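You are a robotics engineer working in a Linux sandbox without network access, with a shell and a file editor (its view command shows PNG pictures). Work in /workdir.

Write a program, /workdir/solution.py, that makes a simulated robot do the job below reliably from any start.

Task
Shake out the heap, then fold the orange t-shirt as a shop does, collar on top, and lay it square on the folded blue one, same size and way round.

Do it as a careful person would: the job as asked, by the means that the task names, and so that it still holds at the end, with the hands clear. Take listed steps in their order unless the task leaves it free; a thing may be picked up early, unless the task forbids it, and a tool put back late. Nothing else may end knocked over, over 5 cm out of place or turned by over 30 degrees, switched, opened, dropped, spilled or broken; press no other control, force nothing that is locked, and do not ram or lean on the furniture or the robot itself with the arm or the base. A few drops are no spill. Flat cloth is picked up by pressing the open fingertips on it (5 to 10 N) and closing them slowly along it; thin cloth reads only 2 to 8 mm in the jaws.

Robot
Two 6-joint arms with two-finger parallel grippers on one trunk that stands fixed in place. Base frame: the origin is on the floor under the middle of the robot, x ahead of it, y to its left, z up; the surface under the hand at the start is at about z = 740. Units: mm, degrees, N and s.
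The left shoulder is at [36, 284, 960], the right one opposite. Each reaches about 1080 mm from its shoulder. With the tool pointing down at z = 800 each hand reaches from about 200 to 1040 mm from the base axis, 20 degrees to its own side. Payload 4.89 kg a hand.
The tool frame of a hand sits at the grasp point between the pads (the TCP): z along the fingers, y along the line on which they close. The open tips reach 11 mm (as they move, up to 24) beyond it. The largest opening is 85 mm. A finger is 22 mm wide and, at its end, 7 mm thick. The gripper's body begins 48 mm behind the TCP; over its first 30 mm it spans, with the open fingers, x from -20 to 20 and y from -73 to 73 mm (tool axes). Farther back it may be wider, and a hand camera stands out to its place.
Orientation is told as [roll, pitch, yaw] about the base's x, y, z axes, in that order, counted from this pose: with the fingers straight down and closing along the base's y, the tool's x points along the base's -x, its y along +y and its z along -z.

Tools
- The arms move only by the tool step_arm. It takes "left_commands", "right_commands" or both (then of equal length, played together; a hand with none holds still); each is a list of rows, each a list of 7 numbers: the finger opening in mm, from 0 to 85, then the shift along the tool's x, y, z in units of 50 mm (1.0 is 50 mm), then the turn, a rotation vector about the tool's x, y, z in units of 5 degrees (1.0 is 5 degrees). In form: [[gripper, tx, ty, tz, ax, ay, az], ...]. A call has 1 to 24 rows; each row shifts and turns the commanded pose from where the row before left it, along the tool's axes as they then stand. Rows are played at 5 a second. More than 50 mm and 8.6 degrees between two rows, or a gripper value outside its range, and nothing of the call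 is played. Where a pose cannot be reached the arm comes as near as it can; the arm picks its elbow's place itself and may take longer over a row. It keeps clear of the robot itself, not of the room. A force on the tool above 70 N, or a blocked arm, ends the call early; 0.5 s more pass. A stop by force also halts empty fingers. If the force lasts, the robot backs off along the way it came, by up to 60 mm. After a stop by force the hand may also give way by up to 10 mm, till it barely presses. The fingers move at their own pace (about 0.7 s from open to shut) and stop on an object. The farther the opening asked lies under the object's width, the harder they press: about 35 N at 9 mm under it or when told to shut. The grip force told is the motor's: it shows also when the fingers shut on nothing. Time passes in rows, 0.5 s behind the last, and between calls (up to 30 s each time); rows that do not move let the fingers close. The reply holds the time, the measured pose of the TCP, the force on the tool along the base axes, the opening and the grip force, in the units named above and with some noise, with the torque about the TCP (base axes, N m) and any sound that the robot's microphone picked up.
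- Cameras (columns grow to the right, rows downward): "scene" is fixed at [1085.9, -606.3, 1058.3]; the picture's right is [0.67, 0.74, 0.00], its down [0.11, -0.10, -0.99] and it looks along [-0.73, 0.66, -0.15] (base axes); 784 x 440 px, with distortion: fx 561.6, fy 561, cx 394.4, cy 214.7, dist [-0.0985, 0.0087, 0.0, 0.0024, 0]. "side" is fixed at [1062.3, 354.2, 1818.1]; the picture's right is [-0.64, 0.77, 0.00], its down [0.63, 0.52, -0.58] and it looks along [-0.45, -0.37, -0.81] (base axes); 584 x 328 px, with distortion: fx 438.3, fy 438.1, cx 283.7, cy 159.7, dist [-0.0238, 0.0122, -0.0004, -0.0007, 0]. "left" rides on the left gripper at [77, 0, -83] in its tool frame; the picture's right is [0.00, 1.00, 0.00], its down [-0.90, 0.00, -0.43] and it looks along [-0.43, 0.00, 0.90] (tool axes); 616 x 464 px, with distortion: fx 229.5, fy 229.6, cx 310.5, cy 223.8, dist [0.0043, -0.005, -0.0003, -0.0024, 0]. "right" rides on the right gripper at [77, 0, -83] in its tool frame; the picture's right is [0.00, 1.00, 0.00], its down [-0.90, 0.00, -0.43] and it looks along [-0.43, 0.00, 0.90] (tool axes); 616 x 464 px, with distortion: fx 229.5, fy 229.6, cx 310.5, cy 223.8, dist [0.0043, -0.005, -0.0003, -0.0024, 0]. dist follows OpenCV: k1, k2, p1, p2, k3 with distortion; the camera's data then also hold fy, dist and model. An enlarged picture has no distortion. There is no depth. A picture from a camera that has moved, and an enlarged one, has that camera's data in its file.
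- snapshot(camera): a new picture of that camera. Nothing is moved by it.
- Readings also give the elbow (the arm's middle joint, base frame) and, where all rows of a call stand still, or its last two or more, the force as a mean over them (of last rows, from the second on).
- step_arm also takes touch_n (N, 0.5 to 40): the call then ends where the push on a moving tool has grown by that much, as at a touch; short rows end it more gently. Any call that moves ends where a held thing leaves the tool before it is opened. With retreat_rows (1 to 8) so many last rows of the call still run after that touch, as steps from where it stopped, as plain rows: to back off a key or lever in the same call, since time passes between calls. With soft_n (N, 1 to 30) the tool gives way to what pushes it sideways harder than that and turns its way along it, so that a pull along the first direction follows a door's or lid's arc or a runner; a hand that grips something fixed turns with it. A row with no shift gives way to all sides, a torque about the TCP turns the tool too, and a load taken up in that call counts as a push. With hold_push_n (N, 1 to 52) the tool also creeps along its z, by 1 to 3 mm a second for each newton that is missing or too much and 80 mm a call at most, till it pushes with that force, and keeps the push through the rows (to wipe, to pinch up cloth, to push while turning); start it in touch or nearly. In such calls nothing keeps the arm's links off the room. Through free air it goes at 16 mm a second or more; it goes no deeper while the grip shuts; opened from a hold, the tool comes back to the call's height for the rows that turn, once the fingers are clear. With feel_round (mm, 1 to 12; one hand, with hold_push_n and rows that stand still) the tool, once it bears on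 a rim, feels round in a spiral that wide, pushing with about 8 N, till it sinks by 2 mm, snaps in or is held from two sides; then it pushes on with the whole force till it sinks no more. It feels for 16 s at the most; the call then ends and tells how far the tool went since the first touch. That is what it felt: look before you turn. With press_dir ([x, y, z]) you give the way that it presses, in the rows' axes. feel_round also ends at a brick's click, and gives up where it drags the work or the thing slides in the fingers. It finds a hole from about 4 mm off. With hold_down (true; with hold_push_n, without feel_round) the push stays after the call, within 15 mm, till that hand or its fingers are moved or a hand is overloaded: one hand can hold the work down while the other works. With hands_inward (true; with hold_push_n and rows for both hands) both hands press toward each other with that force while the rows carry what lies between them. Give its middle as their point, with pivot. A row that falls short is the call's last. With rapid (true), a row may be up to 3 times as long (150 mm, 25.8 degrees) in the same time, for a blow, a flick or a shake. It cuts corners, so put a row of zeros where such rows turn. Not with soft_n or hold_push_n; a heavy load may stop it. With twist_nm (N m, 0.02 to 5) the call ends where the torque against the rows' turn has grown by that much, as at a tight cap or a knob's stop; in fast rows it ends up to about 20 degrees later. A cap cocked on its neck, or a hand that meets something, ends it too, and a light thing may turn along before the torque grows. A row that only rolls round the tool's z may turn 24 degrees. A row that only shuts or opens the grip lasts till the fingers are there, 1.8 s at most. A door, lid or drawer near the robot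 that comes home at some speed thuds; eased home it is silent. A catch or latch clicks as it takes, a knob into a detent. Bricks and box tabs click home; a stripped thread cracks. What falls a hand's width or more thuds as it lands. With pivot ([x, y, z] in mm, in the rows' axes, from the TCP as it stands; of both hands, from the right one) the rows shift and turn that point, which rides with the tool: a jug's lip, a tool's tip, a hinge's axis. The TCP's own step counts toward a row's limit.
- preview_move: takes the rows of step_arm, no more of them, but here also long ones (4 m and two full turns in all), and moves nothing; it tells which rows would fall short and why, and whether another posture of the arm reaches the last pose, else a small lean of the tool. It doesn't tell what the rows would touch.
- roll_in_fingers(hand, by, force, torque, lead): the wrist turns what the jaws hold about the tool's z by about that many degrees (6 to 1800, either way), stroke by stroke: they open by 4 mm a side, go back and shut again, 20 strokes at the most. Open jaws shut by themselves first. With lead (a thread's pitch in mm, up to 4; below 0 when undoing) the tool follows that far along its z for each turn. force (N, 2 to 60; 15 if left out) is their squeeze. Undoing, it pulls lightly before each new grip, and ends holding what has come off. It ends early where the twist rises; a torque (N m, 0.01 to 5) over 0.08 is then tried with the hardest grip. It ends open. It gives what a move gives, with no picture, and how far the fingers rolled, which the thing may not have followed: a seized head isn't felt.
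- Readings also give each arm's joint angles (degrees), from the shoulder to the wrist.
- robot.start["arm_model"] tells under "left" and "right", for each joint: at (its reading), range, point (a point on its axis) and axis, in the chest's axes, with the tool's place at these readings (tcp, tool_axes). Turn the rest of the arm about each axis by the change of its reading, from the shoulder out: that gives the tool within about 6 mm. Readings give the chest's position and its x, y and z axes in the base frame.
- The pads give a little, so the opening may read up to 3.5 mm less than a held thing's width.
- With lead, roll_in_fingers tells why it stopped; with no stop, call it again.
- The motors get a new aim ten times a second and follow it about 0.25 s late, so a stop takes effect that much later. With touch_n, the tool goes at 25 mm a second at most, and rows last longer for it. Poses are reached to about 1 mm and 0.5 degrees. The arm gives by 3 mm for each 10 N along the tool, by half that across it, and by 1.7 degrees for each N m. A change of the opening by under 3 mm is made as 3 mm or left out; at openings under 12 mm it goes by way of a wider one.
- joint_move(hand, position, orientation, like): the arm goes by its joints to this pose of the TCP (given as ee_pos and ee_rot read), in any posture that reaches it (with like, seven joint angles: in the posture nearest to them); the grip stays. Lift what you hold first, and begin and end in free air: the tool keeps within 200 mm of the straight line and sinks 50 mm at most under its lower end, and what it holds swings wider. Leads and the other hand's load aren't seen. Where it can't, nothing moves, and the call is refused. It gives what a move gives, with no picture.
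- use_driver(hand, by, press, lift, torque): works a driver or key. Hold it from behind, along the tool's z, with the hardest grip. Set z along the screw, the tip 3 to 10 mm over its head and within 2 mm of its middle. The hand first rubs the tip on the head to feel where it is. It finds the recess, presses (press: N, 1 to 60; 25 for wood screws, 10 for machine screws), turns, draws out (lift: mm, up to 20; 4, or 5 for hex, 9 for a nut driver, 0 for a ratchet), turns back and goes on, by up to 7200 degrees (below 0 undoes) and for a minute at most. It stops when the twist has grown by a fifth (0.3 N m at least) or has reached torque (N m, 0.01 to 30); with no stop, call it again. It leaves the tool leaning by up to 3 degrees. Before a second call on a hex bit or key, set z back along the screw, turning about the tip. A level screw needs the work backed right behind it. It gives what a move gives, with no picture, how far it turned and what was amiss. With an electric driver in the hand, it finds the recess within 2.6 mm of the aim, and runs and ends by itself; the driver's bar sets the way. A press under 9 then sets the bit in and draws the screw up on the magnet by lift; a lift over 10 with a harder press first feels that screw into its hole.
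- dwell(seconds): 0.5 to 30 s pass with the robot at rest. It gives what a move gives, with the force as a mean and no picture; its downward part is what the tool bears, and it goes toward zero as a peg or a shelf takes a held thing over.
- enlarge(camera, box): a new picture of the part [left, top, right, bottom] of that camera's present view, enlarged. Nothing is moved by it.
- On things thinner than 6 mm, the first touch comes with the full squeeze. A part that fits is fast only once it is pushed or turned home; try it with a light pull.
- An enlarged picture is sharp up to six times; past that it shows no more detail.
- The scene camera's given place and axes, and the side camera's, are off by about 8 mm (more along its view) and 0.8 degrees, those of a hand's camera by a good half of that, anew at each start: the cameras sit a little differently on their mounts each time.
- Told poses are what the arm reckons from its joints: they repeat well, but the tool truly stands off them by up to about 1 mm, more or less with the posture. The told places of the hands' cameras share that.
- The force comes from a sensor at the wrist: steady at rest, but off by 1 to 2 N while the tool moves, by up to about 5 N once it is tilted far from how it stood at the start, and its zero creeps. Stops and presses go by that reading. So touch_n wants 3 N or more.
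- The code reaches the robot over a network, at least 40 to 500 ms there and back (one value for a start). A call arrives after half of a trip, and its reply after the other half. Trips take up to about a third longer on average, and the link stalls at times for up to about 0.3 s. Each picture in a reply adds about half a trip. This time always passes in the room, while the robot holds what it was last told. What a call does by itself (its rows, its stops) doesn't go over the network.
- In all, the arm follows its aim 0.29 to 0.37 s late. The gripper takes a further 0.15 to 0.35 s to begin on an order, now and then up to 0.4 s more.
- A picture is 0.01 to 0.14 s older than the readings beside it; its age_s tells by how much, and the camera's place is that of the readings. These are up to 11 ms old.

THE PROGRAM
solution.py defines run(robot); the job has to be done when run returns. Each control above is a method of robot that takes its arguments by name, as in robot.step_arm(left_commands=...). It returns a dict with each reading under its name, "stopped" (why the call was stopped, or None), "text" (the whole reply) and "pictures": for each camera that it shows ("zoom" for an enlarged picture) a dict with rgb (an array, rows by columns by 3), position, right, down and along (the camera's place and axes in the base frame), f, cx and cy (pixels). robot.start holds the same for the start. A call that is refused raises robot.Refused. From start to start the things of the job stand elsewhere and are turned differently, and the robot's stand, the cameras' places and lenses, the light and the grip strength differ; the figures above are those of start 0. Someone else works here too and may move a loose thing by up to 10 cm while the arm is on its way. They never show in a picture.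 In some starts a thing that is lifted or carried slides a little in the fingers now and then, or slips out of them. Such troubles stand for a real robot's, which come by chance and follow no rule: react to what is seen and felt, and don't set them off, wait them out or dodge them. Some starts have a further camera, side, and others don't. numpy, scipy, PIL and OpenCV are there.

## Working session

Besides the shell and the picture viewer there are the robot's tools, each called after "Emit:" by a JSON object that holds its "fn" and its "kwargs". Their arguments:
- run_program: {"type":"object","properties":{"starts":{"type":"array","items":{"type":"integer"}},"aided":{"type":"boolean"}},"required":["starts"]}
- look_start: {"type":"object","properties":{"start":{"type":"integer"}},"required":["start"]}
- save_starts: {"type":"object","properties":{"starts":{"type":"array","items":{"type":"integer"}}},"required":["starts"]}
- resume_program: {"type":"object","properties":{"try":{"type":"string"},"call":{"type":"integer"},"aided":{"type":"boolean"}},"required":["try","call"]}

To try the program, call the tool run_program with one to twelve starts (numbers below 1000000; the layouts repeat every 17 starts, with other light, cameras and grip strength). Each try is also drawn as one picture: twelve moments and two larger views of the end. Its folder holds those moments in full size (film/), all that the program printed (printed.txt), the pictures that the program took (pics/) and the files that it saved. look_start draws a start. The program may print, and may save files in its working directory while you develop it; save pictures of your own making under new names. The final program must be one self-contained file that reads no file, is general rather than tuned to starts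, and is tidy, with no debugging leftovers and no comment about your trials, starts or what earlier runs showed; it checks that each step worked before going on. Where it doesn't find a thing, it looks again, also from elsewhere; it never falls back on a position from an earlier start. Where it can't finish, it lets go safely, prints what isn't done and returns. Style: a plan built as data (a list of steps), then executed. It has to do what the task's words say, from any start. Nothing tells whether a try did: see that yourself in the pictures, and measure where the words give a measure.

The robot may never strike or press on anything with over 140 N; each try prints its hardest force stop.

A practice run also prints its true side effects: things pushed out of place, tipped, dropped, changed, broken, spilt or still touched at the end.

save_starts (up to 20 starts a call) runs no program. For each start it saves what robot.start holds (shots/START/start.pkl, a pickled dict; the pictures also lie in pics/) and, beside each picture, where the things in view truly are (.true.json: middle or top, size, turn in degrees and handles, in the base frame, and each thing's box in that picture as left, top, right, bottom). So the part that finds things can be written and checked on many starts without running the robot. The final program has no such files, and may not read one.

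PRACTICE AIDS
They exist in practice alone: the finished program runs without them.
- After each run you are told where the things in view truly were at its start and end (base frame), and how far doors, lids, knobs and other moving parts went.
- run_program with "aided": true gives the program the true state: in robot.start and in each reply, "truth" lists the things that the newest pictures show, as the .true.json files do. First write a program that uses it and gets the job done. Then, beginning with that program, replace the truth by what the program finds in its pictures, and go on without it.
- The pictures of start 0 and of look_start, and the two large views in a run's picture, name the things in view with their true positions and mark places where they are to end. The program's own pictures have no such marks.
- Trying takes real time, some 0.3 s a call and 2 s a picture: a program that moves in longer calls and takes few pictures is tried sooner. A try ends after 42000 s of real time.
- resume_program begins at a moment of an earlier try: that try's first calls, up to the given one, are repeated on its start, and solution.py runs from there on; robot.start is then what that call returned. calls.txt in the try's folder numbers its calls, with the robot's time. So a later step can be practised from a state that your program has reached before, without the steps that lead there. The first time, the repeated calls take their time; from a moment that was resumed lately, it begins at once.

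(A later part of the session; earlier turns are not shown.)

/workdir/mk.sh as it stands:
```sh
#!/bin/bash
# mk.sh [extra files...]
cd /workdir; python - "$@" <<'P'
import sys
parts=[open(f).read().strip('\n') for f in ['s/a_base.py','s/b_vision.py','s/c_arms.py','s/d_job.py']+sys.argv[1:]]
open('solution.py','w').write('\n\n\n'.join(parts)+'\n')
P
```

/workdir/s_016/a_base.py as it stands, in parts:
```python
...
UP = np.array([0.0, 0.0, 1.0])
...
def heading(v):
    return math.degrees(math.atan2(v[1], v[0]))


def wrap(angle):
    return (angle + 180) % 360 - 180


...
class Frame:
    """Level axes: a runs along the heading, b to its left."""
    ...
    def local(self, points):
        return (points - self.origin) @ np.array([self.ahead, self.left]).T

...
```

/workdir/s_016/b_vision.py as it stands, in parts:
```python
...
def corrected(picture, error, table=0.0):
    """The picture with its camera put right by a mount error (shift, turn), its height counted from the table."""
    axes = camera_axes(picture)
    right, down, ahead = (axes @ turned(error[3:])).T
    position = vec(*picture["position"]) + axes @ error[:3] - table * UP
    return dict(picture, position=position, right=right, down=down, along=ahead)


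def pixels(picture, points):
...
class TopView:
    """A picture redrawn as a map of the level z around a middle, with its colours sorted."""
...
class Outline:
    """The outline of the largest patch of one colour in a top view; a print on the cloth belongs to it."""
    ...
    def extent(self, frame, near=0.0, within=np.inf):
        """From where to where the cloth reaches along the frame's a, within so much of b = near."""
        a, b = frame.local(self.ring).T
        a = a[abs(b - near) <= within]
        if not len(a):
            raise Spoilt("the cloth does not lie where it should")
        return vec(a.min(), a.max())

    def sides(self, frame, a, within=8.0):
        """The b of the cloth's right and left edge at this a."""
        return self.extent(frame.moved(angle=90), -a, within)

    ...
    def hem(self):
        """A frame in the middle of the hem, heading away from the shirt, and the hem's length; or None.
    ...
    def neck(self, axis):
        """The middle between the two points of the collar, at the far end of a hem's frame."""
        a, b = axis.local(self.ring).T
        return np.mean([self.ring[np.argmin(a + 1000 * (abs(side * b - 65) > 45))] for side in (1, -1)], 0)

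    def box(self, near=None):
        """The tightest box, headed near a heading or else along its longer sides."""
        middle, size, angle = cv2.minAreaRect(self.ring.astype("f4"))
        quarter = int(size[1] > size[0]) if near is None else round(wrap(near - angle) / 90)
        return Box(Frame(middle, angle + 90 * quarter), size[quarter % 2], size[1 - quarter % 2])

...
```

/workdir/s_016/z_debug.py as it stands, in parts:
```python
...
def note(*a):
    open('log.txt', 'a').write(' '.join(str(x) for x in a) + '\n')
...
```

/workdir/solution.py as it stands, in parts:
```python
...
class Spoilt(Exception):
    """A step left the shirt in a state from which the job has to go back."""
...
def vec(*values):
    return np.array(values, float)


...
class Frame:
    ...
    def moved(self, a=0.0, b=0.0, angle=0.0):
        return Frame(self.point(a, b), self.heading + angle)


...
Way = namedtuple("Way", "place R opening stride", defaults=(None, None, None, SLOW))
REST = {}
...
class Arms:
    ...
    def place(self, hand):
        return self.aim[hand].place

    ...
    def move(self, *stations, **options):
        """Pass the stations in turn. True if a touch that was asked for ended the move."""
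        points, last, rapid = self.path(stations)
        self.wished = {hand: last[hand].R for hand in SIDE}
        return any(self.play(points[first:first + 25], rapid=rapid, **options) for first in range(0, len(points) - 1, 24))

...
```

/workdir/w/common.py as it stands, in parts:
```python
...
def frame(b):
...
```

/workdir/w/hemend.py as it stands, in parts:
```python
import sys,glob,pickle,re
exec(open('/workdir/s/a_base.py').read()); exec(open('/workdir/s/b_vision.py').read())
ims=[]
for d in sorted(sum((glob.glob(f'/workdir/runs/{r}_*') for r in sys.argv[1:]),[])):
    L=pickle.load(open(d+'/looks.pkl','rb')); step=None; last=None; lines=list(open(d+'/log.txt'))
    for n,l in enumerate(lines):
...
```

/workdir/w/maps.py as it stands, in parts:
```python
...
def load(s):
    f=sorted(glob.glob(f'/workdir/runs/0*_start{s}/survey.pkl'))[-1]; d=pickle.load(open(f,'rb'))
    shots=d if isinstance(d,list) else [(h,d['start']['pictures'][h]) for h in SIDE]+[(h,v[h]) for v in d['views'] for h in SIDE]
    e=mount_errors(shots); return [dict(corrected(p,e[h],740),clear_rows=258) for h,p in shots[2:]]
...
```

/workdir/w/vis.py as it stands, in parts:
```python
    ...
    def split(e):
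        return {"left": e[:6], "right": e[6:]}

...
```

View /workdir/w/o.jpg

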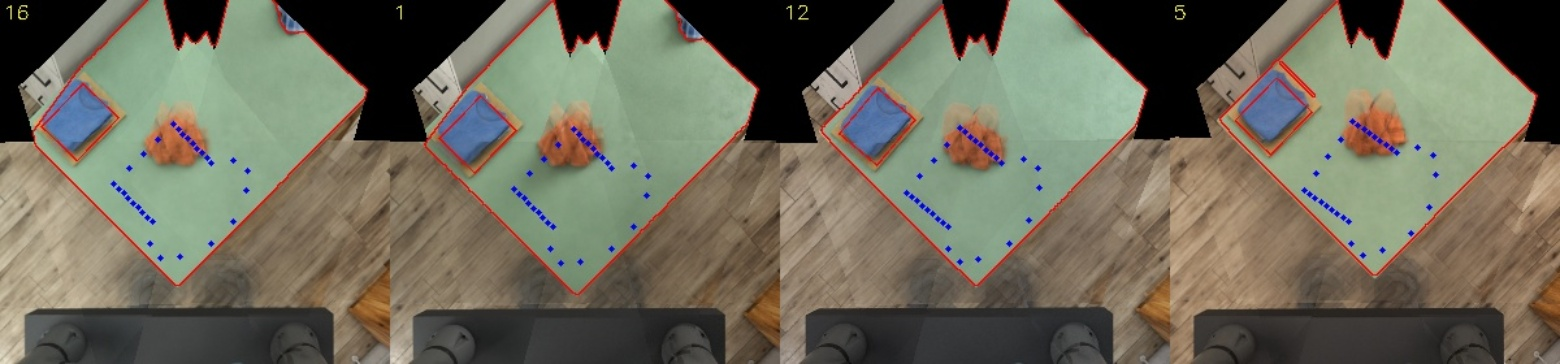

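```bash
cd /workdir && cat > s/x3.py <<'E'
import os
START = int(os.getcwd().split('start')[-1]); FAULT = {2: 'reflat', 3: 'slip_shake', 7: 'slip_carry', 1: 'face_up', 8: 'off_pile', 14: 'spoil_far'}.get(START % 17)
note('FAULT', FAULT); DONE = []
def once(name):
    if FAULT == name and not DONE: DONE.append(1); note('  INJECT', name); return True
_flat, _lay, _follow, _fo = lies_flat, lay_down, follow_pile, fold_over
def lies_flat(shirt): return False if once('reflat') else _flat(shirt)
def lay_down(job, frame, half, way, opening):
    if once('slip_shake'): job.arms.move({'left': Way(opening=20)}, {'left': Way(opening=0)}, REST, REST)
    if once('face_up'): way = [(-110, 330), (70, 120), (170, 12)]; job.by_the_cuffs = False
    _lay(job, frame, half, way, opening)
def follow_pile(job):
    if once('slip_carry'):
        job.arms.move({'right': Way(opening=25)}, {'right': Way(job.arms.place('right') + vec(0, -40, 30), opening=25)}, {'right': Way(opening=0)}, REST, REST)
    _follow(job)
    if once('off_pile'): job.true_pile = job.pile; job.pile = job.pile._replace(frame=job.pile.frame.moved(30, -28, 8))
_carry = carry_to_pile
def carry_to_pile(job, *a):
    _carry(job, *a)
    if hasattr(job, 'true_pile'): job.pile = job.true_pile; del job.true_pile
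def fold_over(job, *a, **k):
    _fo(job, *a, **k)
    if once('spoil_far'): raise Spoilt('injected')
MOST_SETBACKS = 5
E
./mk.sh s/z_debug.py s/x3.py; python -c "import ast;ast.parse(open('/workdir/solution.py').read())"
```

```text
(no output)
```

Emit:
{"fn": "run_program", "kwargs": {"starts": [1,2,3,7,8,14], "aided": true}}

```text
start 1: the program ran to its end; ended at 204 s after 111 calls; force stops 0; side effects: none; picture: runs/017_start1/film.png
truly, at the start (base frame, mm): orange t-shirt middle [781.0, 4.0, 772.0], its own corners (two of the hem, then the upper outer ends) [[717.0, 51.0, 741.0], [778.0, 11.0, 741.0], [756.0, -103.0, 741.0], [788.0, 99.0, 741.0]], the middle of its top edge [831.0, -67.0, 745.0], 21% lying open; folded blue t-shirt middle [830.0, 360.0, 779.0], turned -134.0 degrees; folded white t-shirt middle [840.0, 356.0, 758.0], turned -137.0 degrees; wicker mat middle [837.0, 360.0, 744.0], turned -135.0 degrees
truly, at the end (base frame, mm): orange t-shirt middle [824.0, 366.0, 804.0], its own corners (two of the hem, then the upper outer ends) [[939.0, 345.0, 795.0], [862.0, 276.0, 797.0], [870.0, 360.0, 822.0], [861.0, 325.0, 806.0]], the middle of its top edge [918.0, 304.0, 791.0], 27% lying open
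truly, parts that move: coffee mill crank turns from 0 (shut) to 360 (open) degrees: -0 at the start, -0 to -0 on the way, -0 at the end; odds and ends drawer slides from 0 (shut) to 435 (open) mm: 0 at the start, 0 to 0 on the way, 0 at the end
spread the shirt: the shirt does not lie flat
fold up the hem: the fingers shut on too little cloth
fold up the hem: the fingers shut on too little cloth
The shirt lies on the pile: 226 by 197 mm, its edges within 19 mm.

start 2: the program ran to its end; ended at 201 s after 95 calls; force stops 0; side effects: none; picture: runs/017_start2/film.png
truly, at the start (base frame, mm): orange t-shirt middle [621.0, -122.0, 772.0], its own corners (two of the hem, then the upper outer ends) [[542.0, -116.0, 741.0], [615.0, -118.0, 741.0], [656.0, -227.0, 741.0], [578.0, -38.0, 741.0]], the middle of its top edge [701.0, -156.0, 745.0], 21% lying open; folded blue t-shirt middle [429.0, 191.0, 779.0], turned -85.0 degrees; folded white t-shirt middle [441.0, 198.0, 758.0], turned -87.0 degrees; wicker mat middle [434.0, 196.0, 744.0], turned -86.0 degrees
truly, at the end (base frame, mm): orange t-shirt middle [421.0, 190.0, 804.0], its own corners (two of the hem, then the upper outer ends) [[502.0, 258.0, 794.0], [492.0, 171.0, 806.0], [433.0, 195.0, 809.0], [445.0, 145.0, 806.0]], the middle of its top edge [541.0, 194.0, 791.0], 27% lying open
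truly, parts that move: odds and ends drawer slides from 0 (shut) to 435 (open) mm: 0 at the start, 0 to 0 on the way, 0 at the end; coffee mill crank turns from 0 (shut) to 360 (open) degrees: -0 at the start, -0 to -0 on the way, -0 at the end; grounds drawer slides from 0 (shut) to 85 (open) mm: 0 at the start, 0 to 0 on the way, 0 at the end
spread the shirt: the shirt does not lie flat
The shirt lies on the pile: 233 by 188 mm, its edges within 7 mm.

start 3: the program ran to its end; ended at 211 s after 98 calls; force stops 0; side effects: none; picture: runs/017_start3/film.png
truly, at the start (base frame, mm): orange t-shirt middle [626.0, -50.0, 772.0], its own corners (two of the hem, then the upper outer ends) [[547.0, -45.0, 741.0], [620.0, -46.0, 741.0], [663.0, -154.0, 741.0], [581.0, 33.0, 741.0]], the middle of its top edge [707.0, -83.0, 745.0], 20% lying open; folded blue t-shirt middle [474.0, 240.0, 779.0], turned -91.0 degrees; folded white t-shirt middle [484.0, 242.0, 758.0], turned -94.0 degrees; wicker mat middle [479.0, 244.0, 744.0], turned -92.0 degrees; coffee mill crank middle [970.0, 496.0, 1023.0], turned to -0.0 degrees (shut 0.0, open 360.0)
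truly, at the end (base frame, mm): orange t-shirt middle [464.0, 240.0, 804.0], its own corners (two of the hem, then the upper outer ends) [[553.0, 321.0, 791.0], [533.0, 199.0, 799.0], [506.0, 271.0, 815.0], [487.0, 208.0, 803.0]], the middle of its top edge [583.0, 239.0, 792.0], 29% lying open
truly, parts that move: coffee mill crank turns from 0 (shut) to 360 (open) degrees: -0 at the start, -0 to -0 on the way, -0 at the end
shake out the heap: the cloth slipped out of the fingers
The shirt lies on the pile: 235 by 204 mm, its edges within 15 mm.

start 7: the program ran to its end; ended at 395 s after 169 calls; force stops 0; side effects: none; picture: runs/017_start7/film.png
truly, at the start (base frame, mm): orange t-shirt middle [768.0, -96.0, 772.0], its own corners (two of the hem, then the upper outer ends) [[712.0, -41.0, 741.0], [766.0, -89.0, 741.0], [728.0, -199.0, 741.0], [788.0, -4.0, 741.0]], the middle of its top edge [808.0, -174.0, 745.0], 21% lying open; folded blue t-shirt middle [837.0, 290.0, 779.0], turned -133.0 degrees; folded white t-shirt middle [848.0, 287.0, 758.0], turned -135.0 degrees; wicker mat middle [844.0, 290.0, 744.0], turned -134.0 degrees
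truly, at the end (base frame, mm): orange t-shirt middle [615.0, -71.0, 747.0], its own corners (two of the hem, then the upper outer ends) [[743.0, 88.0, 742.0], [873.0, -76.0, 751.0], [609.0, -303.0, 753.0], [505.0, -5.0, 741.0]], the middle of its top edge [454.0, -166.0, 742.0], 83% lying open
truly, parts that move: coffee mill crank turns from 0 (shut) to 360 (open) degrees: -0 at the start, -0 to -0 on the way, -0 at the end; odds and ends drawer slides from 0 (shut) to 435 (open) mm: 0 at the start, 0 to 0 on the way, 0 at the end
fold up the hem: the fingers shut on too little cloth
lay it on the pile: the cloth slipped out of the fingers
spread the shirt: the shirt does not lie flat
lay it face down: the shirt lay face up and has been turned over
spread the shirt: the hem does not show
lay it face down: the shirt lay face up and has been turned over
Not done: spread the shirt, lay it face down, fold in the far side, fold in the near side, fold up the hem, lay it on the pile, square it up

start 8: the program ran to its end; ended at 380 s after 185 calls; force stops 0; side effects: none; picture: runs/017_start8/film.png
truly, at the start (base frame, mm): orange t-shirt middle [767.0, -97.0, 772.0], its own corners (two of the hem, then the upper outer ends) [[695.0, -64.0, 741.0], [763.0, -91.0, 741.0], [765.0, -208.0, 741.0], [755.0, -4.0, 741.0]], the middle of its top edge [831.0, -157.0, 745.0], 21% lying open
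truly, at the end (base frame, mm): orange t-shirt middle [670.0, -88.0, 748.0], its own corners (two of the hem, then the upper outer ends) [[753.0, 113.0, 752.0], [841.0, -14.0, 761.0], [685.0, -236.0, 753.0], [518.0, -21.0, 746.0]], the middle of its top edge [546.0, -218.0, 742.0], 73% lying open
truly, parts that move: coffee mill crank turns from 0 (shut) to 360 (open) degrees: -0 at the start, -0 to -0 on the way, -0 at the end
square it up: the shirt lies off the pile
shake out the heap: the hem does not show yet
spread the shirt: the shirt does not lie flat
spread the shirt: the hem does not show
shake out the heap: the hem does not show yet
lay it face down: the shirt lay face up and has been turned over
Not done: spread the shirt, lay it face down, fold in the far side, fold in the near side, fold up the hem, lay it on the pile, square it up

start 14: the program ran to its end; ended at 297 s after 160 calls; force stops 0; side effects: none; picture: runs/017_start14/film.png
truly, at the start (base frame, mm): orange t-shirt middle [570.0, -87.0, 772.0], its own corners (two of the hem, then the upper outer ends) [[493.0, -69.0, 741.0], [565.0, -82.0, 741.0], [591.0, -195.0, 741.0], [539.0, 2.0, 741.0]], the middle of its top edge [645.0, -132.0, 745.0], 20% lying open; folded blue t-shirt middle [395.0, 245.0, 779.0], turned -89.0 degrees; folded white t-shirt middle [405.0, 249.0, 758.0], turned -91.0 degrees; wicker mat middle [400.0, 250.0, 744.0], turned -90.0 degrees
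truly, at the end (base frame, mm): orange t-shirt middle [390.0, 242.0, 804.0], its own corners (two of the hem, then the upper outer ends) [[475.0, 288.0, 795.0], [457.0, 170.0, 799.0], [406.0, 240.0, 803.0], [449.0, 238.0, 816.0]], the middle of its top edge [509.0, 243.0, 791.0], 29% lying open
truly, parts that move: coffee mill crank turns from 0 (shut) to 360 (open) degrees: -0 at the start, -0 to -0 on the way, -0 at the end; odds and ends drawer slides from 0 (shut) to 435 (open) mm: 0 at the start, 0 to 0 on the way, 0 at the end; grounds drawer slides from 0 (shut) to 85 (open) mm: 0 at the start, 0 to 0 on the way, 0 at the end
fold in the far side: injected
spread the shirt: the hem does not show
shake out the heap: the hem does not show yet
shake out the heap: the hem does not show yet
spread the shirt: the shirt does not lie flat
The shirt lies on the pile: 234 by 199 mm, its edges within 17 mm.
```

```bash
cd /workdir; python w/fin.py 017 | grep "re it up" | cut -c1-230; cp w/o.jpg w/o1.jpg; python w/looks.py 017 160 1 0 600; for s in 1 7; do sed -n '/STEP fold up the hem/,/STEP lay it on/p' runs/017_start$s/log.txt | grep -v "glance" | cut -c1-140 | grep -B1 "TROUBLE\| n10 " | head -12; done
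```

```text
1 re it up seen 226x197 true 217x152 top 89 corners [[-107, 70], [-98, -88], [100, -77], [110, 75]] own [[89, 65], [81, -38], [29, 28], [47, -4]] neck [102.  21.]
2 re it up seen 233x188 true 213x160 top 84 corners [[-108, 77], [-105, -83], [108, -85], [103, 82]] own [[79, 60], [61, -25], [4, 4], [12, -47]] neck [112.  -7.]
3 re it up seen 235x204 true 207x168 top 84 corners [[-107, 80], [-103, -88], [104, -94], [96, 89]] own [[78, 82], [60, -40], [31, 32], [14, -32]] neck [109.   1.]
8 re it up seen 209x197 true 208x173 top 83 corners [[-85, 42], [-64, -130], [130, -117], [123, 60]] own [[82, 61], [105, -66], [58, -4], [35, -66]] neck [127. -37.]
14 re it up seen 234x199 true 210x169 top 86 corners [[-107, -84], [101, -87], [108, 83], [-102, 85]] own [[81, 42], [61, -76], [11, -5], [54, -8]] neck [114.  -4.]
  141s w2206 n3  |l [708, 157, 62] [0, -14, -45] F[-1, 0, 0] w40.0 |r [796, 68, 62] [0, -14, 135] F[0, -1, 0] w40.5
  TROUBLE Missed the fingers shut on too little cloth
--
  156s w2358 n3  |l [713, 159, 60] [0, -14, -45] F[-1, 0, 0] w45.9 |r [802, 70, 61] [0, -14, 135] F[1, 0, 0] w45.9
  TROUBLE Missed the fingers shut on too little cloth
--
  166s w2433 n7  |l [718, 162, 5] [0, -14, -44] F[-2, -1, 11] w5.1 |r [809, 74, 6] [0, -12, 136] F[-1, -2, 12] w4.1
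  169s w2508 n10  |l [551, -5, 153] [9, -14, -47] F[0, 1, 0] w4.9 |r [640, -94, 153] [-9, -12, 137] F[1, 0, 0] w3.5
  135s w1976 n3  |l [687, 97, 62] [0, -14, -48] F[2, -1, 0] w40.3 |r [772, 4, 61] [0, -14, 132] F[-1, -1, 0] w40.3
  TROUBLE Missed the fingers shut on too little cloth
--
  150s w2083 n7  |l [692, 96, 5] [0, -14, -48] F[0, -2, 11] w5.6 |r [778, 2, 5] [0, -14, 132] F[-2, -2, 10] w4.3
  153s w2162 n10  |l [520, -63, 151] [9, -14, -50] F[2, -2, 1] w5.2 |r [605, -156, 151] [-9, -14, 134] F[-1, 0, 0] w4.3
```

View /workdir/w/o1.jpg

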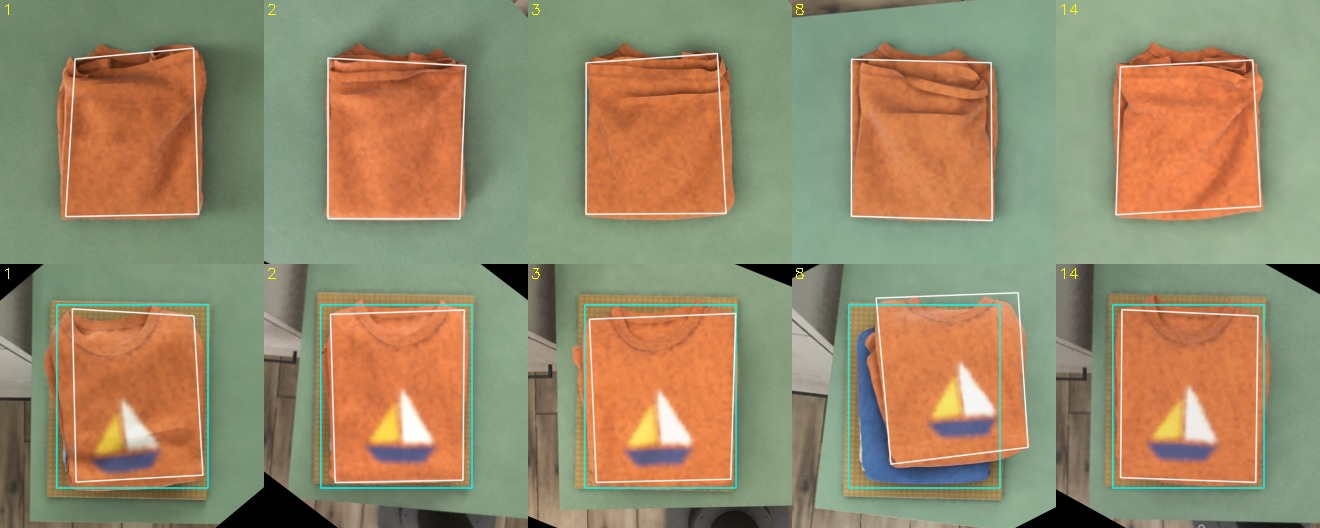

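View /workdir/w/o.jpg

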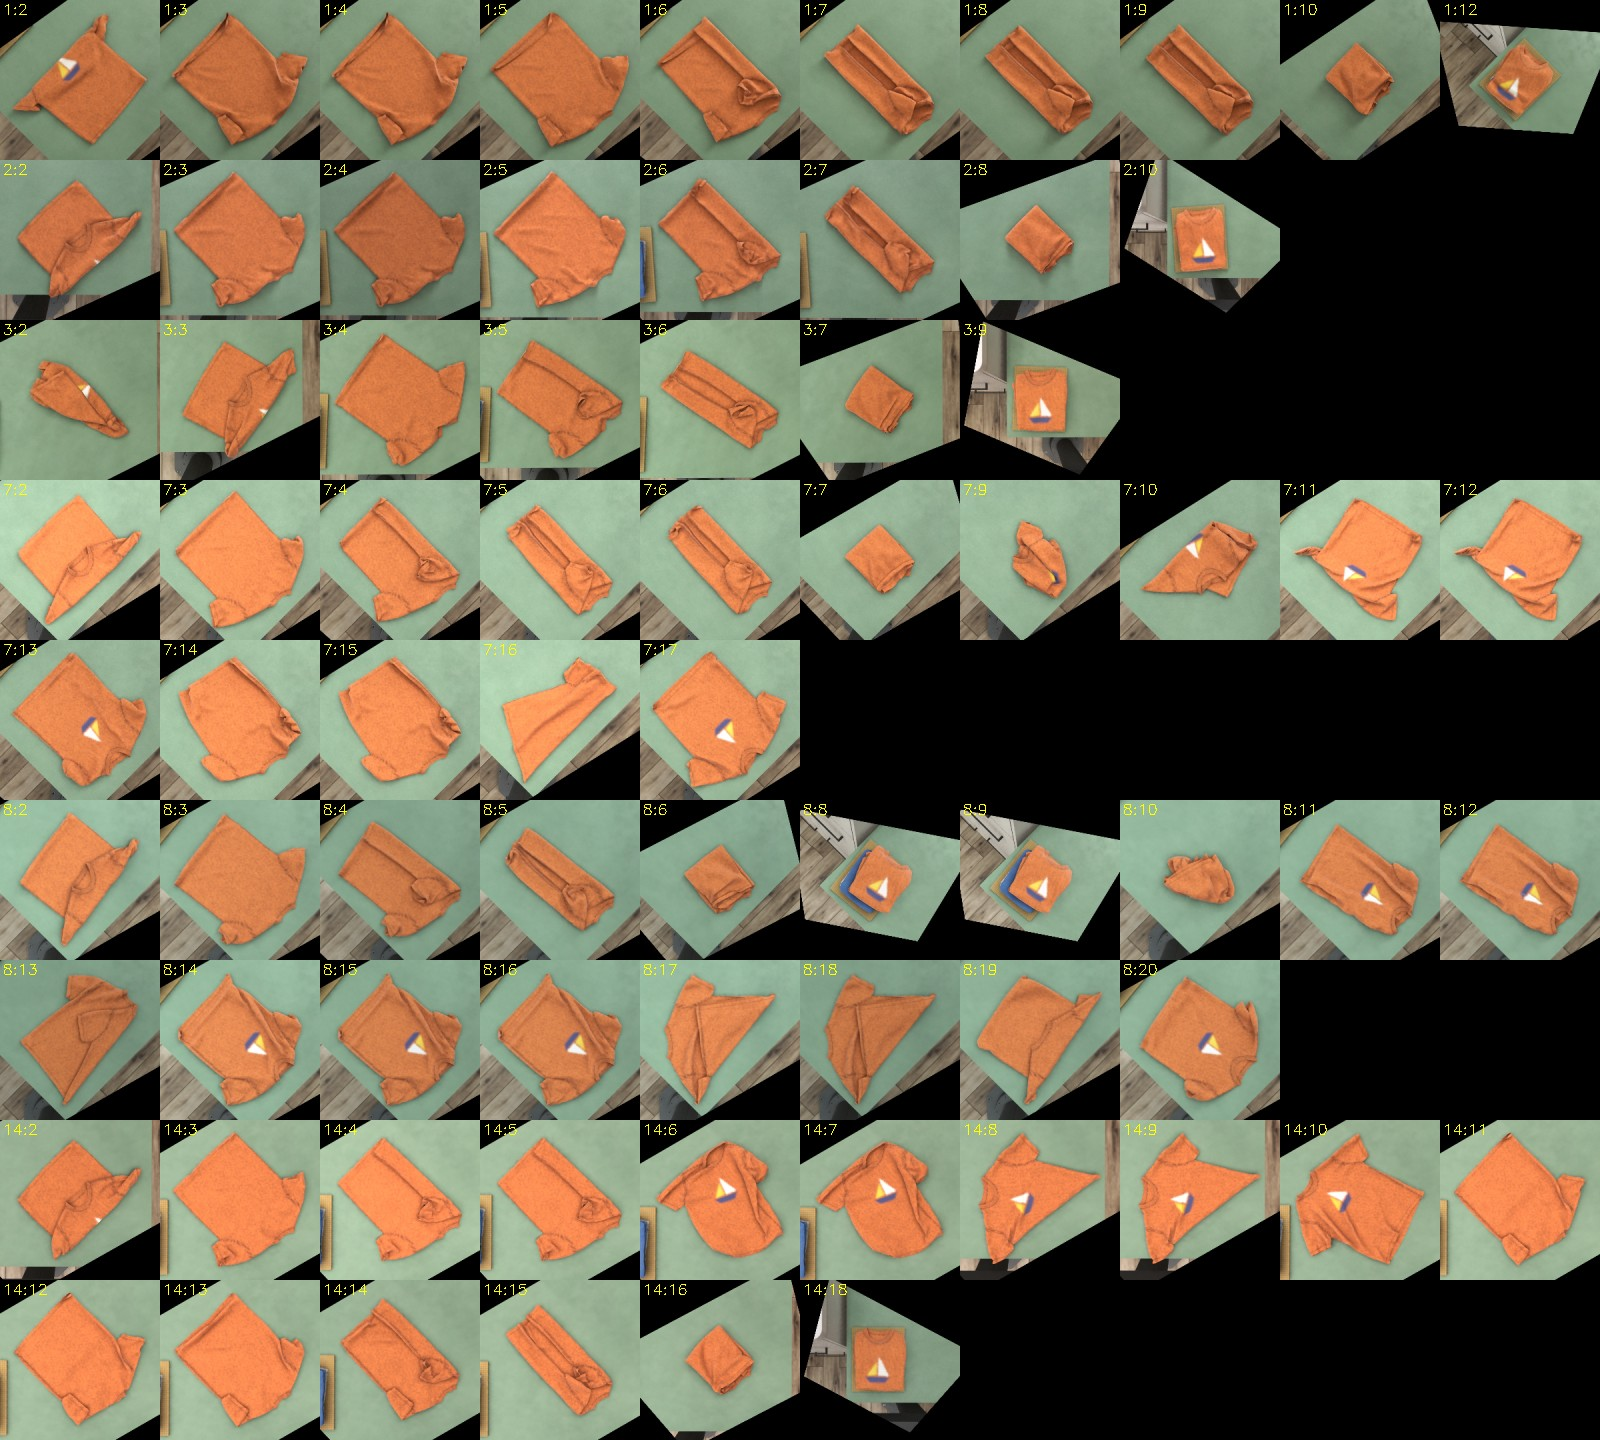

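```bash
cd /workdir && for s in 1 2 3 7 8 14; do sed -n '/STEP fold up the hem/,/STEP lay it on/p' runs/017_start$s/log.txt | grep -A2 "glance" | grep " n7 \| n8 " | grep -v "w8[45]" | cut -c1-140| sed "s/^/$s/"; done; python w/flat.py | grep 017; python w/looks.py 017 320 10 15 600 7; cp w/o.jpg w/o1.jpg;  python w/looks.py 017 320 2 7 600 1; python - <<'E'
import cv2,numpy as np
cv2.imwrite('/workdir/w/o.jpg',np.vstack([cv2.imread('/workdir/w/o1.jpg'),cv2.imread('/workdir/w/o.jpg')]))
E
grep -A12 "STEP lay it face down" runs/017_start7/log.txt | sed -n '14,24p' | cut -c1-150
```

```text
1  138s w2128 n7  |l [708, 157, 6] [0, -14, -45] F[-2, -1, 9] w3.5 |r [796, 68, 7] [0, -14, 135] F[-2, -2, 10] w2.4
1  152s w2286 n7  |l [713, 158, 5] [0, -14, -45] F[-3, -2, 10] w5.1 |r [802, 70, 7] [0, -14, 135] F[-2, -2, 12] w2.4
2  159s w2332 n7  |l [650, 1, 6] [0, -14, -44] F[-1, -1, 9] w5.3 |r [740, -86, 6] [0, -14, 136] F[-1, -2, 11] w4.8
3  168s w2634 n7  |l [662, 51, 5] [0, -14, -34] F[-1, -2, 10] w3.2 |r [767, -20, 5] [0, -14, 146] F[0, -1, 9] w3.2
7  132s w1888 n7  |l [688, 95, 7] [0, -14, -48] F[1, -2, 12] w2.3 |r [772, 3, 6] [0, -14, 132] F[-3, -2, 11] w3.6
7  150s w2083 n7  |l [692, 96, 5] [0, -14, -48] F[0, -2, 11] w5.6 |r [778, 2, 5] [0, -14, 132] F[-2, -2, 10] w4.3
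8  113s w1671 n7  |l [687, 101, 5] [0, -14, -41] F[-1, -2, 9] w3.2 |r [784, 20, 5] [0, -14, 140] F[0, 0, 7] w4.8
14  257s w3948 n7  |l [645, 47, 6] [0, -14, -47] F[-1, -1, 10] w3.6 |r [731, -44, 5] [0, -14, 134] F[-2, -1, 8] w3.1
uns/017_start1 3 False area 132763 top -409 body 6 arms 177 sh [204. 188.] dip 1 0.86
uns/017_start1 4 False area 133051 top -410 body 5 arms 177 sh [205. 188.] dip 1 0.86
uns/017_start1 5 True area 143614 top -434 body 8 arms 168 sh [183. 183.] dip 7 0.94
ns/017_start14 3 True area 140841 top -426 body 5 arms 198 sh [172. 173.] dip 12 0.94
ns/017_start14 4 no hem
ns/017_start14 11 False area 130126 top -414 body 10 arms 168 sh [160. 188.] dip 1 0.86
ns/017_start14 12 False area 130167 top -414 body 10 arms 168 sh [159. 188.] dip 1 0.86
ns/017_start14 13 True area 133009 top -423 body 3 arms 167 sh [163. 185.] dip 9 0.89
uns/017_start2 3 True area 137491 top -419 body 4 arms 190 sh [178. 178.] dip 15 0.91
uns/017_start2 4 True area 137533 top -419 body 3 arms 188 sh [178. 178.] dip 15 0.91
uns/017_start2 5 True area 137923 top -422 body 4 arms 182 sh [178. 168.] dip 13 0.91
uns/017_start3 4 True area 135885 top -416 body 2 arms 184 sh [180. 185.] dip 29 0.91
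uns/017_start7 3 True area 138098 top -419 body 13 arms 171 sh [156. 181.] dip 14 0.91
uns/017_start7 11 False area 104944 top -347 body 11 arms 147 sh [203. 239.] dip 32 0.71
uns/017_start7 12 False area 105049 top -347 body 10 arms 147 sh [203. 240.] dip 32 0.71
uns/017_start7 13 True area 134970 top -429 body 9 arms 174 sh [182. 175.] dip 11 0.89
uns/017_start7 14 no hem
uns/017_start7 17 True area 141207 top -426 body 10 arms 204 sh [160. 186.] dip 18 0.94
uns/017_start8 3 True area 136414 top -417 body 7 arms 171 sh [180. 163.] dip 10 0.91
uns/017_start8 14 no hem
uns/017_start8 15 no hem
uns/017_start8 20 True area 127183 top -392 body 6 arms 192 sh [140. 173.] dip 9 0.84
--
STEP lay it face down
  285s w4534 n8  |l [596, 158, 149] [0, 0, -138] F[0, 0, 0] w27.5 |r [377, -35, 149] [0, 0, 42] F[0, 0, 1] w27.5
   glance 0 0 seen 1.0
   glance 0 0 seen 1.0
  290s w4597 n7  |l [599, 159, 2] [1, 0, -139] F[1, -2, 8] w4.0 |r [378, -34, 5] [0, 0, 41] F[2, -2, 17] w3.6
  296s w4794 n23  |l [833, -77, 9] [1, 0, -135] F[1, 0, 0] w4.0 |r [626, -285, 9] [0, 0, 45] F[-1, 0, 6] w3.6
  299s w4885 n3  |l [839, -71, 66] [3, 0, -135] F[2, 0, 0] w30.1 |r [619, -291, 64] [0, 0, 45] F[-1, 0, 0] w30.4
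  TROUBLE Spoilt the shirt lay face up and has been turned over
  301s w4889 n2  |l [839, -71, 67] [3, 0, -135] F[2, 0, 0] w40.0 |r [619, -290, 64] [0, 0, 45] F[-1, 0, 1] w40.3
  303s w4892 n1  |l [840, -71, 169] [7, 2, -135] F[1, -1, 1] w40.0 |r [620, -291, 169] [0, 0, 45] F[0, -1, 2] w40.3
```

View /workdir/w/o.jpg

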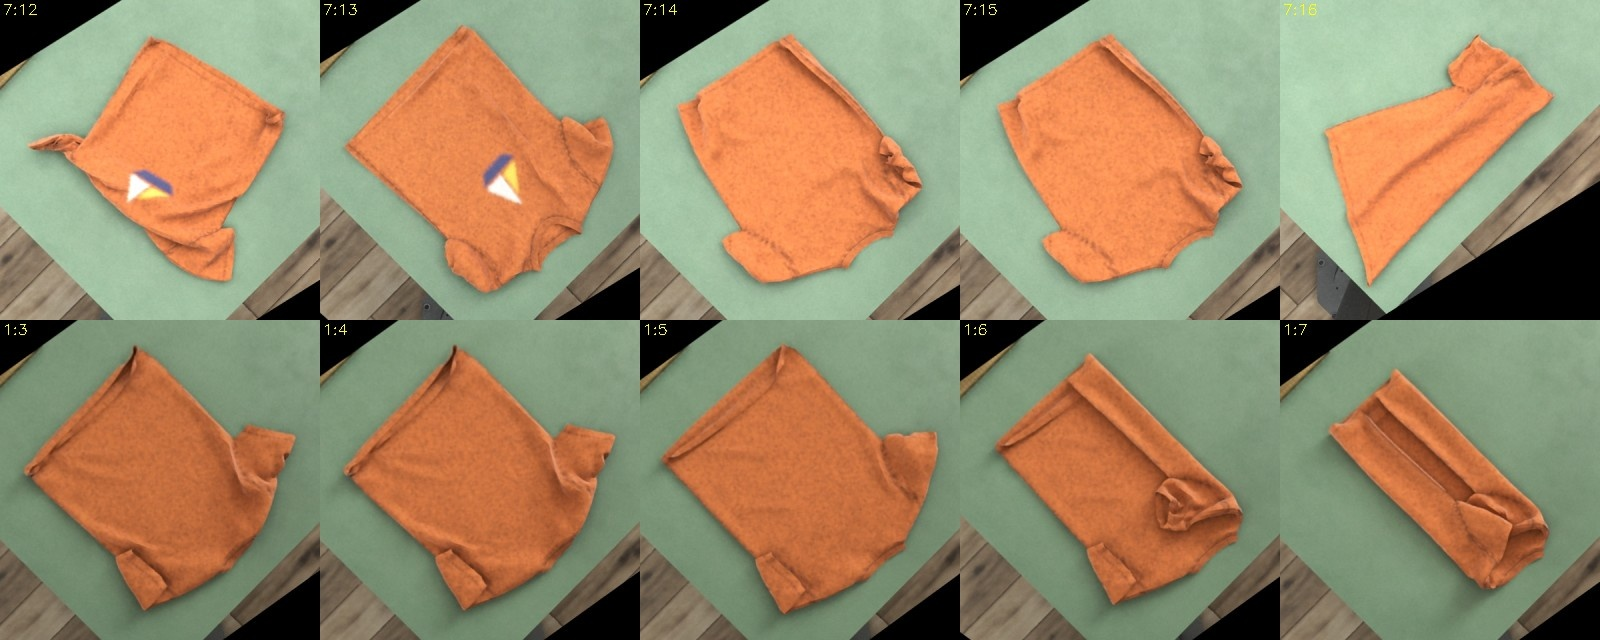

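```bash
cd /workdir && cat > w/neck.py <<'E'
import sys,glob,pickle,re,ast
exec(open('/workdir/s/a_base.py').read()); exec(open('/workdir/s/b_vision.py').read())
ims=[]
for d in sorted(sum((glob.glob(f'/workdir/runs/{r}_*') for r in sys.argv[1:]),[])):
    L=pickle.load(open(d+'/looks.pkl','rb')); step=None; rec={}
    for l in open(d+'/log.txt'):
        if l.startswith('STEP'): step=l[5:].strip()
        m=re.match(r'LOOK (\d+) orange z (\S+).*box \[\s*(\S+)\s+(\S+)\s*\] \S+ \S+ (.*)',l)
        if m:
            if 'square it up' in rec: break
            rec[step]=m
    if 'square it up' not in rec: continue
    out=d.split('/')[-1]; col=[]
    for k in ('spread the shirt','fold in the far side','fold in the near side','fold up the hem','square it up'):
        m=rec[k]; p=L[int(m[1])]; p=dict(p,position=p['position']-740*UP); z=float(m[2]); v=TopView(p,vec(float(m[3]),float(m[4])),380,z); o=Outline(v,v.orange); t=ast.literal_eval(m[5]); n=vec(*t['neck'][:2])
        if k[0:2]=='sp': h=o.hem()[0]; ax=Frame(h.origin,heading(h.origin-o.neck(h))); out+=f' | skew {wrap(ax.heading-h.heading):.1f} neck b {ax.local(n)[1]:.0f}'
        elif 'side' in k: out+=f' | {ax.local(n)[1]:.0f} {o.sides(ax,-340).round()}'
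        else: F=o.box(heading(o.middle-n))[0]; out+=f' | {F.local(n)[1]:.0f}'
        if k[:2]=='sp' or 'side' in k:
            A,B=np.meshgrid(np.linspace(-450,-300,100),np.linspace(-130,130,173),indexing='ij'); xy=ax.origin+A[...,None]*ax.ahead+B[...,None]*ax.left
            u,vv=pixels(p,np.dstack([xy,np.full(A.shape,5.)])); im=cv2.remap(p['rgb'],u,vv,cv2.INTER_CUBIC); im[:,86]=0
            a,b=ax.local(n); cv2.circle(im,(int((b+130)/1.5),int((a+450)/1.5)),2,(0,0,255),-1); cv2.putText(im,d.split('/')[-1][1:].replace('start',''),(2,10),0,.4,(0,0,0),1); col.append(im)
    ims.append(np.vstack(col)); print(out)
ims+=[ims[0]*0]*(-len(ims)%9 if len(ims)>9 else 0); cv2.imwrite('/workdir/w/o.jpg',np.vstack([np.hstack(ims[i:i+9]) for i in range(0,len(ims),9)])[:,:,::-1],[1,92])
E
python w/neck.py 016 017
```

```text
016_start10 | skew 0.3 neck b 10 | 7 [-89. 208.] | 11 [-86.  98.] | 2 | -3
016_start12 | skew 2.1 neck b 13 | 10 [-89. 202.] | 12 [-87. 108.] | -3 | 13
016_start15 | skew 1.0 neck b -3 | -8 [-91. 211.] | -9 [-90.  91.] | -7 | 6
016_start16 | skew 0.5 neck b 7 | 4 [-98. 202.] | 4 [-97.  85.] | 5 | -1
016_start4 | skew -1.3 neck b 5 | -2 [-99. 198.] | -0 [-98.  85.] | 4 | -6
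017_start1 | skew 1.9 neck b 11 | 9 [-102.  199.] | 14 [-96.  85.] | 16 | -7
017_start14 | skew 0.4 neck b 5 | 6 [-89. 186.] | 13 [-86.  99.] | 1 | -5
017_start2 | skew -0.1 neck b 9 | 5 [-86. 203.] | 8 [-81.  93.] | 1 | 8
017_start3 | skew 1.0 neck b -9 | -8 [-91. 210.] | -6 [-90.  90.] | -2 | 8
017_start8 | skew -1.2 neck b 9 | 5 [-83. 187.] | 7 [-82. 101.] | -4 | 13
```

View /workdir/w/o.jpg

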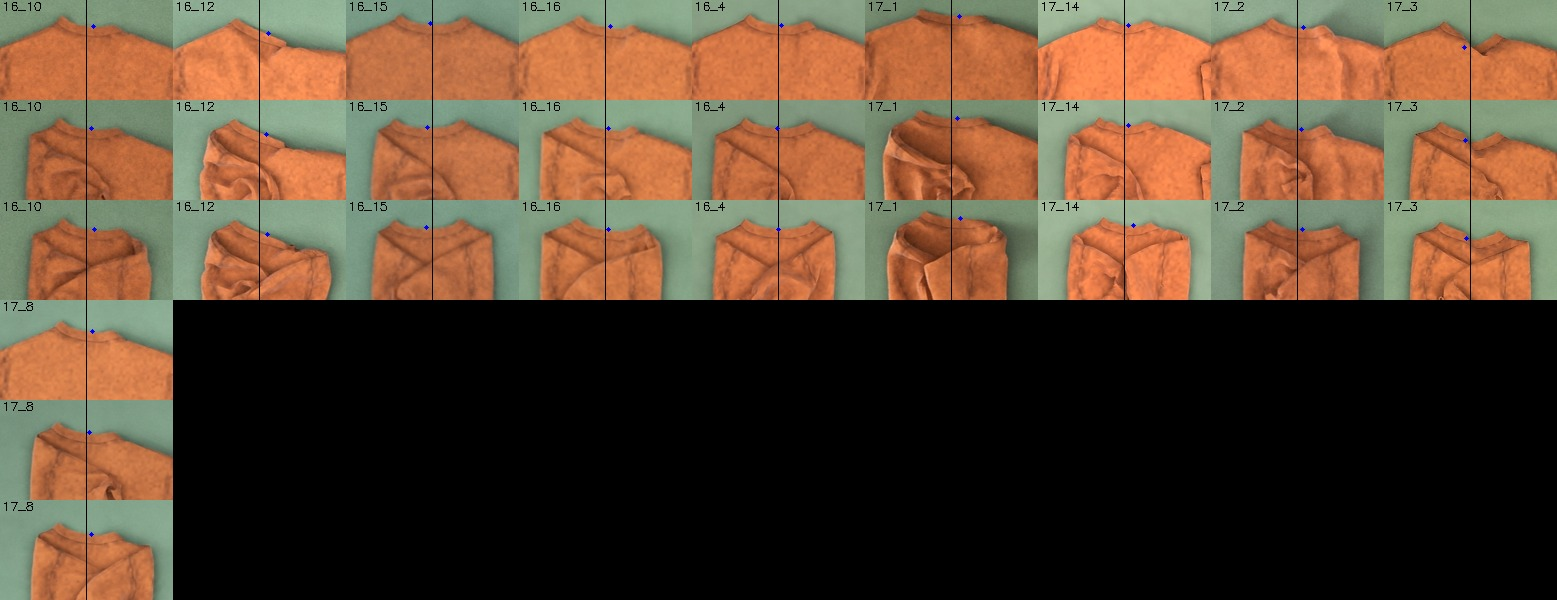

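```bash
cd /workdir && cat > w/bulge.py <<'E'
import sys,glob,pickle,re,ast
exec(open('/workdir/s/a_base.py').read()); exec(open('/workdir/s/b_vision.py').read())
for d in sorted(sum((glob.glob(f'/workdir/runs/{r}_*') for r in sys.argv[1:]),[])):
    L=pickle.load(open(d+'/looks.pkl','rb')); step=None; m=None
    for l in open(d+'/log.txt'):
        if l.startswith('STEP'): step=l[5:].strip()
        k=re.match(r'LOOK (\d+) (\w+) z (\S+).*box \[\s*(\S+)\s+(\S+)\s*\] (\S+)',l)
        if k and k[2]=='blue': P=Frame((float(k[4]),float(k[5])),float(k[6]))
        elif k and step=='square it up': m=k; PP=P
    if not m: continue
    p=L[int(m[1])]; p=dict(p,position=p['position']-740*UP); v=TopView(p,PP.origin,260,float(m[3])); o=Outline(v,v.orange); B=o.box(PP.heading); F=B.frame
    S=np.array([o.sides(F,a,2) for a in np.arange(-.4,.41,.02)*B.long]); E=np.array([o.extent(F,b,2) for b in np.arange(-.4,.41,.02)*B.wide])
    q=PP.local(v.places[o.mask])
    print(d.split('/')[-1],f'{B.long:.0f}x{B.wide:.0f} turn {wrap(F.heading-PP.heading):.1f} fill {o.area/B.long/B.wide:.2f} bulge R/L',(B.wide/2-abs(np.median(S,0))).round(),'fold/collar',(B.long/2-abs(np.median(E,0))).round(),'edges a',(vec(q[:,0].min(),q[:,0].max())-(-114.5,114.5)).round(),'b',(vec(q[:,1].min(),q[:,1].max())-(-94.5,94.5)).round())
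E
python w/bulge.py 012 014 016 017
```

```text
012_start1 233x207 turn 2.0 fill 0.88 bulge R/L [7. 5.] fold/collar [ 1. 11.] edges a [-5.  1.] b [-4. 14.]
012_start5 236x218 turn 1.9 fill 0.87 bulge R/L [4. 8.] fold/collar [ 2. 14.] edges a [-1.  8.] b [-1. 26.]
012_start8 237x200 turn 6.2 fill 0.88 bulge R/L [3. 6.] fold/collar [ 3. 11.] edges a [-6.  8.] b [ 2. 18.]
014_start5 227x194 turn -2.4 fill 0.91 bulge R/L [6. 3.] fold/collar [2. 8.] edges a [0. 0.] b [-6.  1.]
016_start10 231x194 turn 1.3 fill 0.91 bulge R/L [4. 2.] fold/collar [ 2. 10.] edges a [-7. -4.] b [-8. -3.]
016_start12 231x208 turn 1.8 fill 0.88 bulge R/L [ 6. 11.] fold/collar [ 1. 10.] edges a [-4.  1.] b [-5. 14.]
016_start15 231x196 turn 0.5 fill 0.92 bulge R/L [3. 5.] fold/collar [2. 7.] edges a [3. 5.] b [-2.  6.]
016_start16 236x202 turn -1.4 fill 0.87 bulge R/L [8. 6.] fold/collar [ 2. 13.] edges a [-12.  -4.] b [-10.   5.]
016_start4 231x191 turn 0.0 fill 0.90 bulge R/L [4. 5.] fold/collar [0. 9.] edges a [4. 6.] b [4. 8.]
017_start1 226x197 turn 4.8 fill 0.87 bulge R/L [6. 9.] fold/collar [ 2. 10.] edges a [3. 4.] b [-1.  8.]
017_start14 234x199 turn -4.8 fill 0.90 bulge R/L [3. 4.] fold/collar [1. 8.] edges a [ 2. 12.] b [-7.  1.]
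017_start2 233x189 turn -1.3 fill 0.90 bulge R/L [ 2. 11.] fold/collar [1. 7.] edges a [2. 6.] b [1. 1.]
017_start3 234x204 turn 2.9 fill 0.88 bulge R/L [4. 9.] fold/collar [2. 9.] edges a [-0.  5.] b [-4. 12.]
017_start8 209x196 turn 2.8 fill 0.87 bulge R/L [ 4. 11.] fold/collar [ 1. 11.] edges a [30. 12.] b [-37. -24.]
```

Emit:
{"fn": "save_starts", "kwargs": {"starts": [101,102,103,104,105,106,107,108,109,110,111,112,113,114,115,116,117,118,119,120]}}

```text
shots/101: start.pkl, pics/000_scene.true.json, pics/000_right.true.json, pics/000_left.true.json, pics/000_side.true.json
shots/102: start.pkl, pics/000_scene.true.json, pics/000_right.true.json, pics/000_left.true.json, pics/000_side.true.json
shots/103: start.pkl, pics/000_scene.true.json, pics/000_right.true.json, pics/000_left.true.json, pics/000_side.true.json
shots/104: start.pkl, pics/000_scene.true.json, pics/000_right.true.json, pics/000_left.true.json, pics/000_side.true.json
shots/105: start.pkl, pics/000_scene.true.json, pics/000_right.true.json, pics/000_left.true.json, pics/000_side.true.json
shots/106: start.pkl, pics/000_scene.true.json, pics/000_right.true.json, pics/000_left.true.json, pics/000_side.true.json
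shots/107: start.pkl, pics/000_scene.true.json, pics/000_right.true.json, pics/000_left.true.json, pics/000_side.true.json
shots/108: start.pkl, pics/000_scene.true.json, pics/000_right.true.json, pics/000_left.true.json, pics/000_side.true.json
shots/109: start.pkl, pics/000_scene.true.json, pics/000_right.true.json, pics/000_left.true.json, pics/000_side.true.json
shots/110: start.pkl, pics/000_scene.true.json, pics/000_right.true.json, pics/000_left.true.json, pics/000_side.true.json
shots/111: start.pkl, pics/000_scene.true.json, pics/000_right.true.json, pics/000_left.true.json, pics/000_side.true.json
shots/112: start.pkl, pics/000_scene.true.json, pics/000_right.true.json, pics/000_left.true.json, pics/000_side.true.json
shots/113: start.pkl, pics/000_scene.true.json, pics/000_right.true.json, pics/000_left.true.json, pics/000_side.true.json
shots/114: start.pkl, pics/000_scene.true.json, pics/000_right.true.json, pics/000_left.true.json, pics/000_side.true.json
shots/115: start.pkl, pics/000_scene.true.json, pics/000_right.true.json, pics/000_left.true.json, pics/000_side.true.json
shots/116: start.pkl, pics/000_scene.true.json, pics/000_right.true.json, pics/000_left.true.json, pics/000_side.true.json
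shots/117: start.pkl, pics/000_scene.true.json, pics/000_right.true.json, pics/000_left.true.json, pics/000_side.true.json
shots/118: start.pkl, pics/000_scene.true.json, pics/000_right.true.json, pics/000_left.true.json, pics/000_side.true.json
shots/119: start.pkl, pics/000_scene.true.json, pics/000_right.true.json, pics/000_left.true.json, pics/000_side.true.json
shots/120: start.pkl, pics/000_scene.true.json, pics/000_right.true.json, pics/000_left.true.json, pics/000_side.true.json
```

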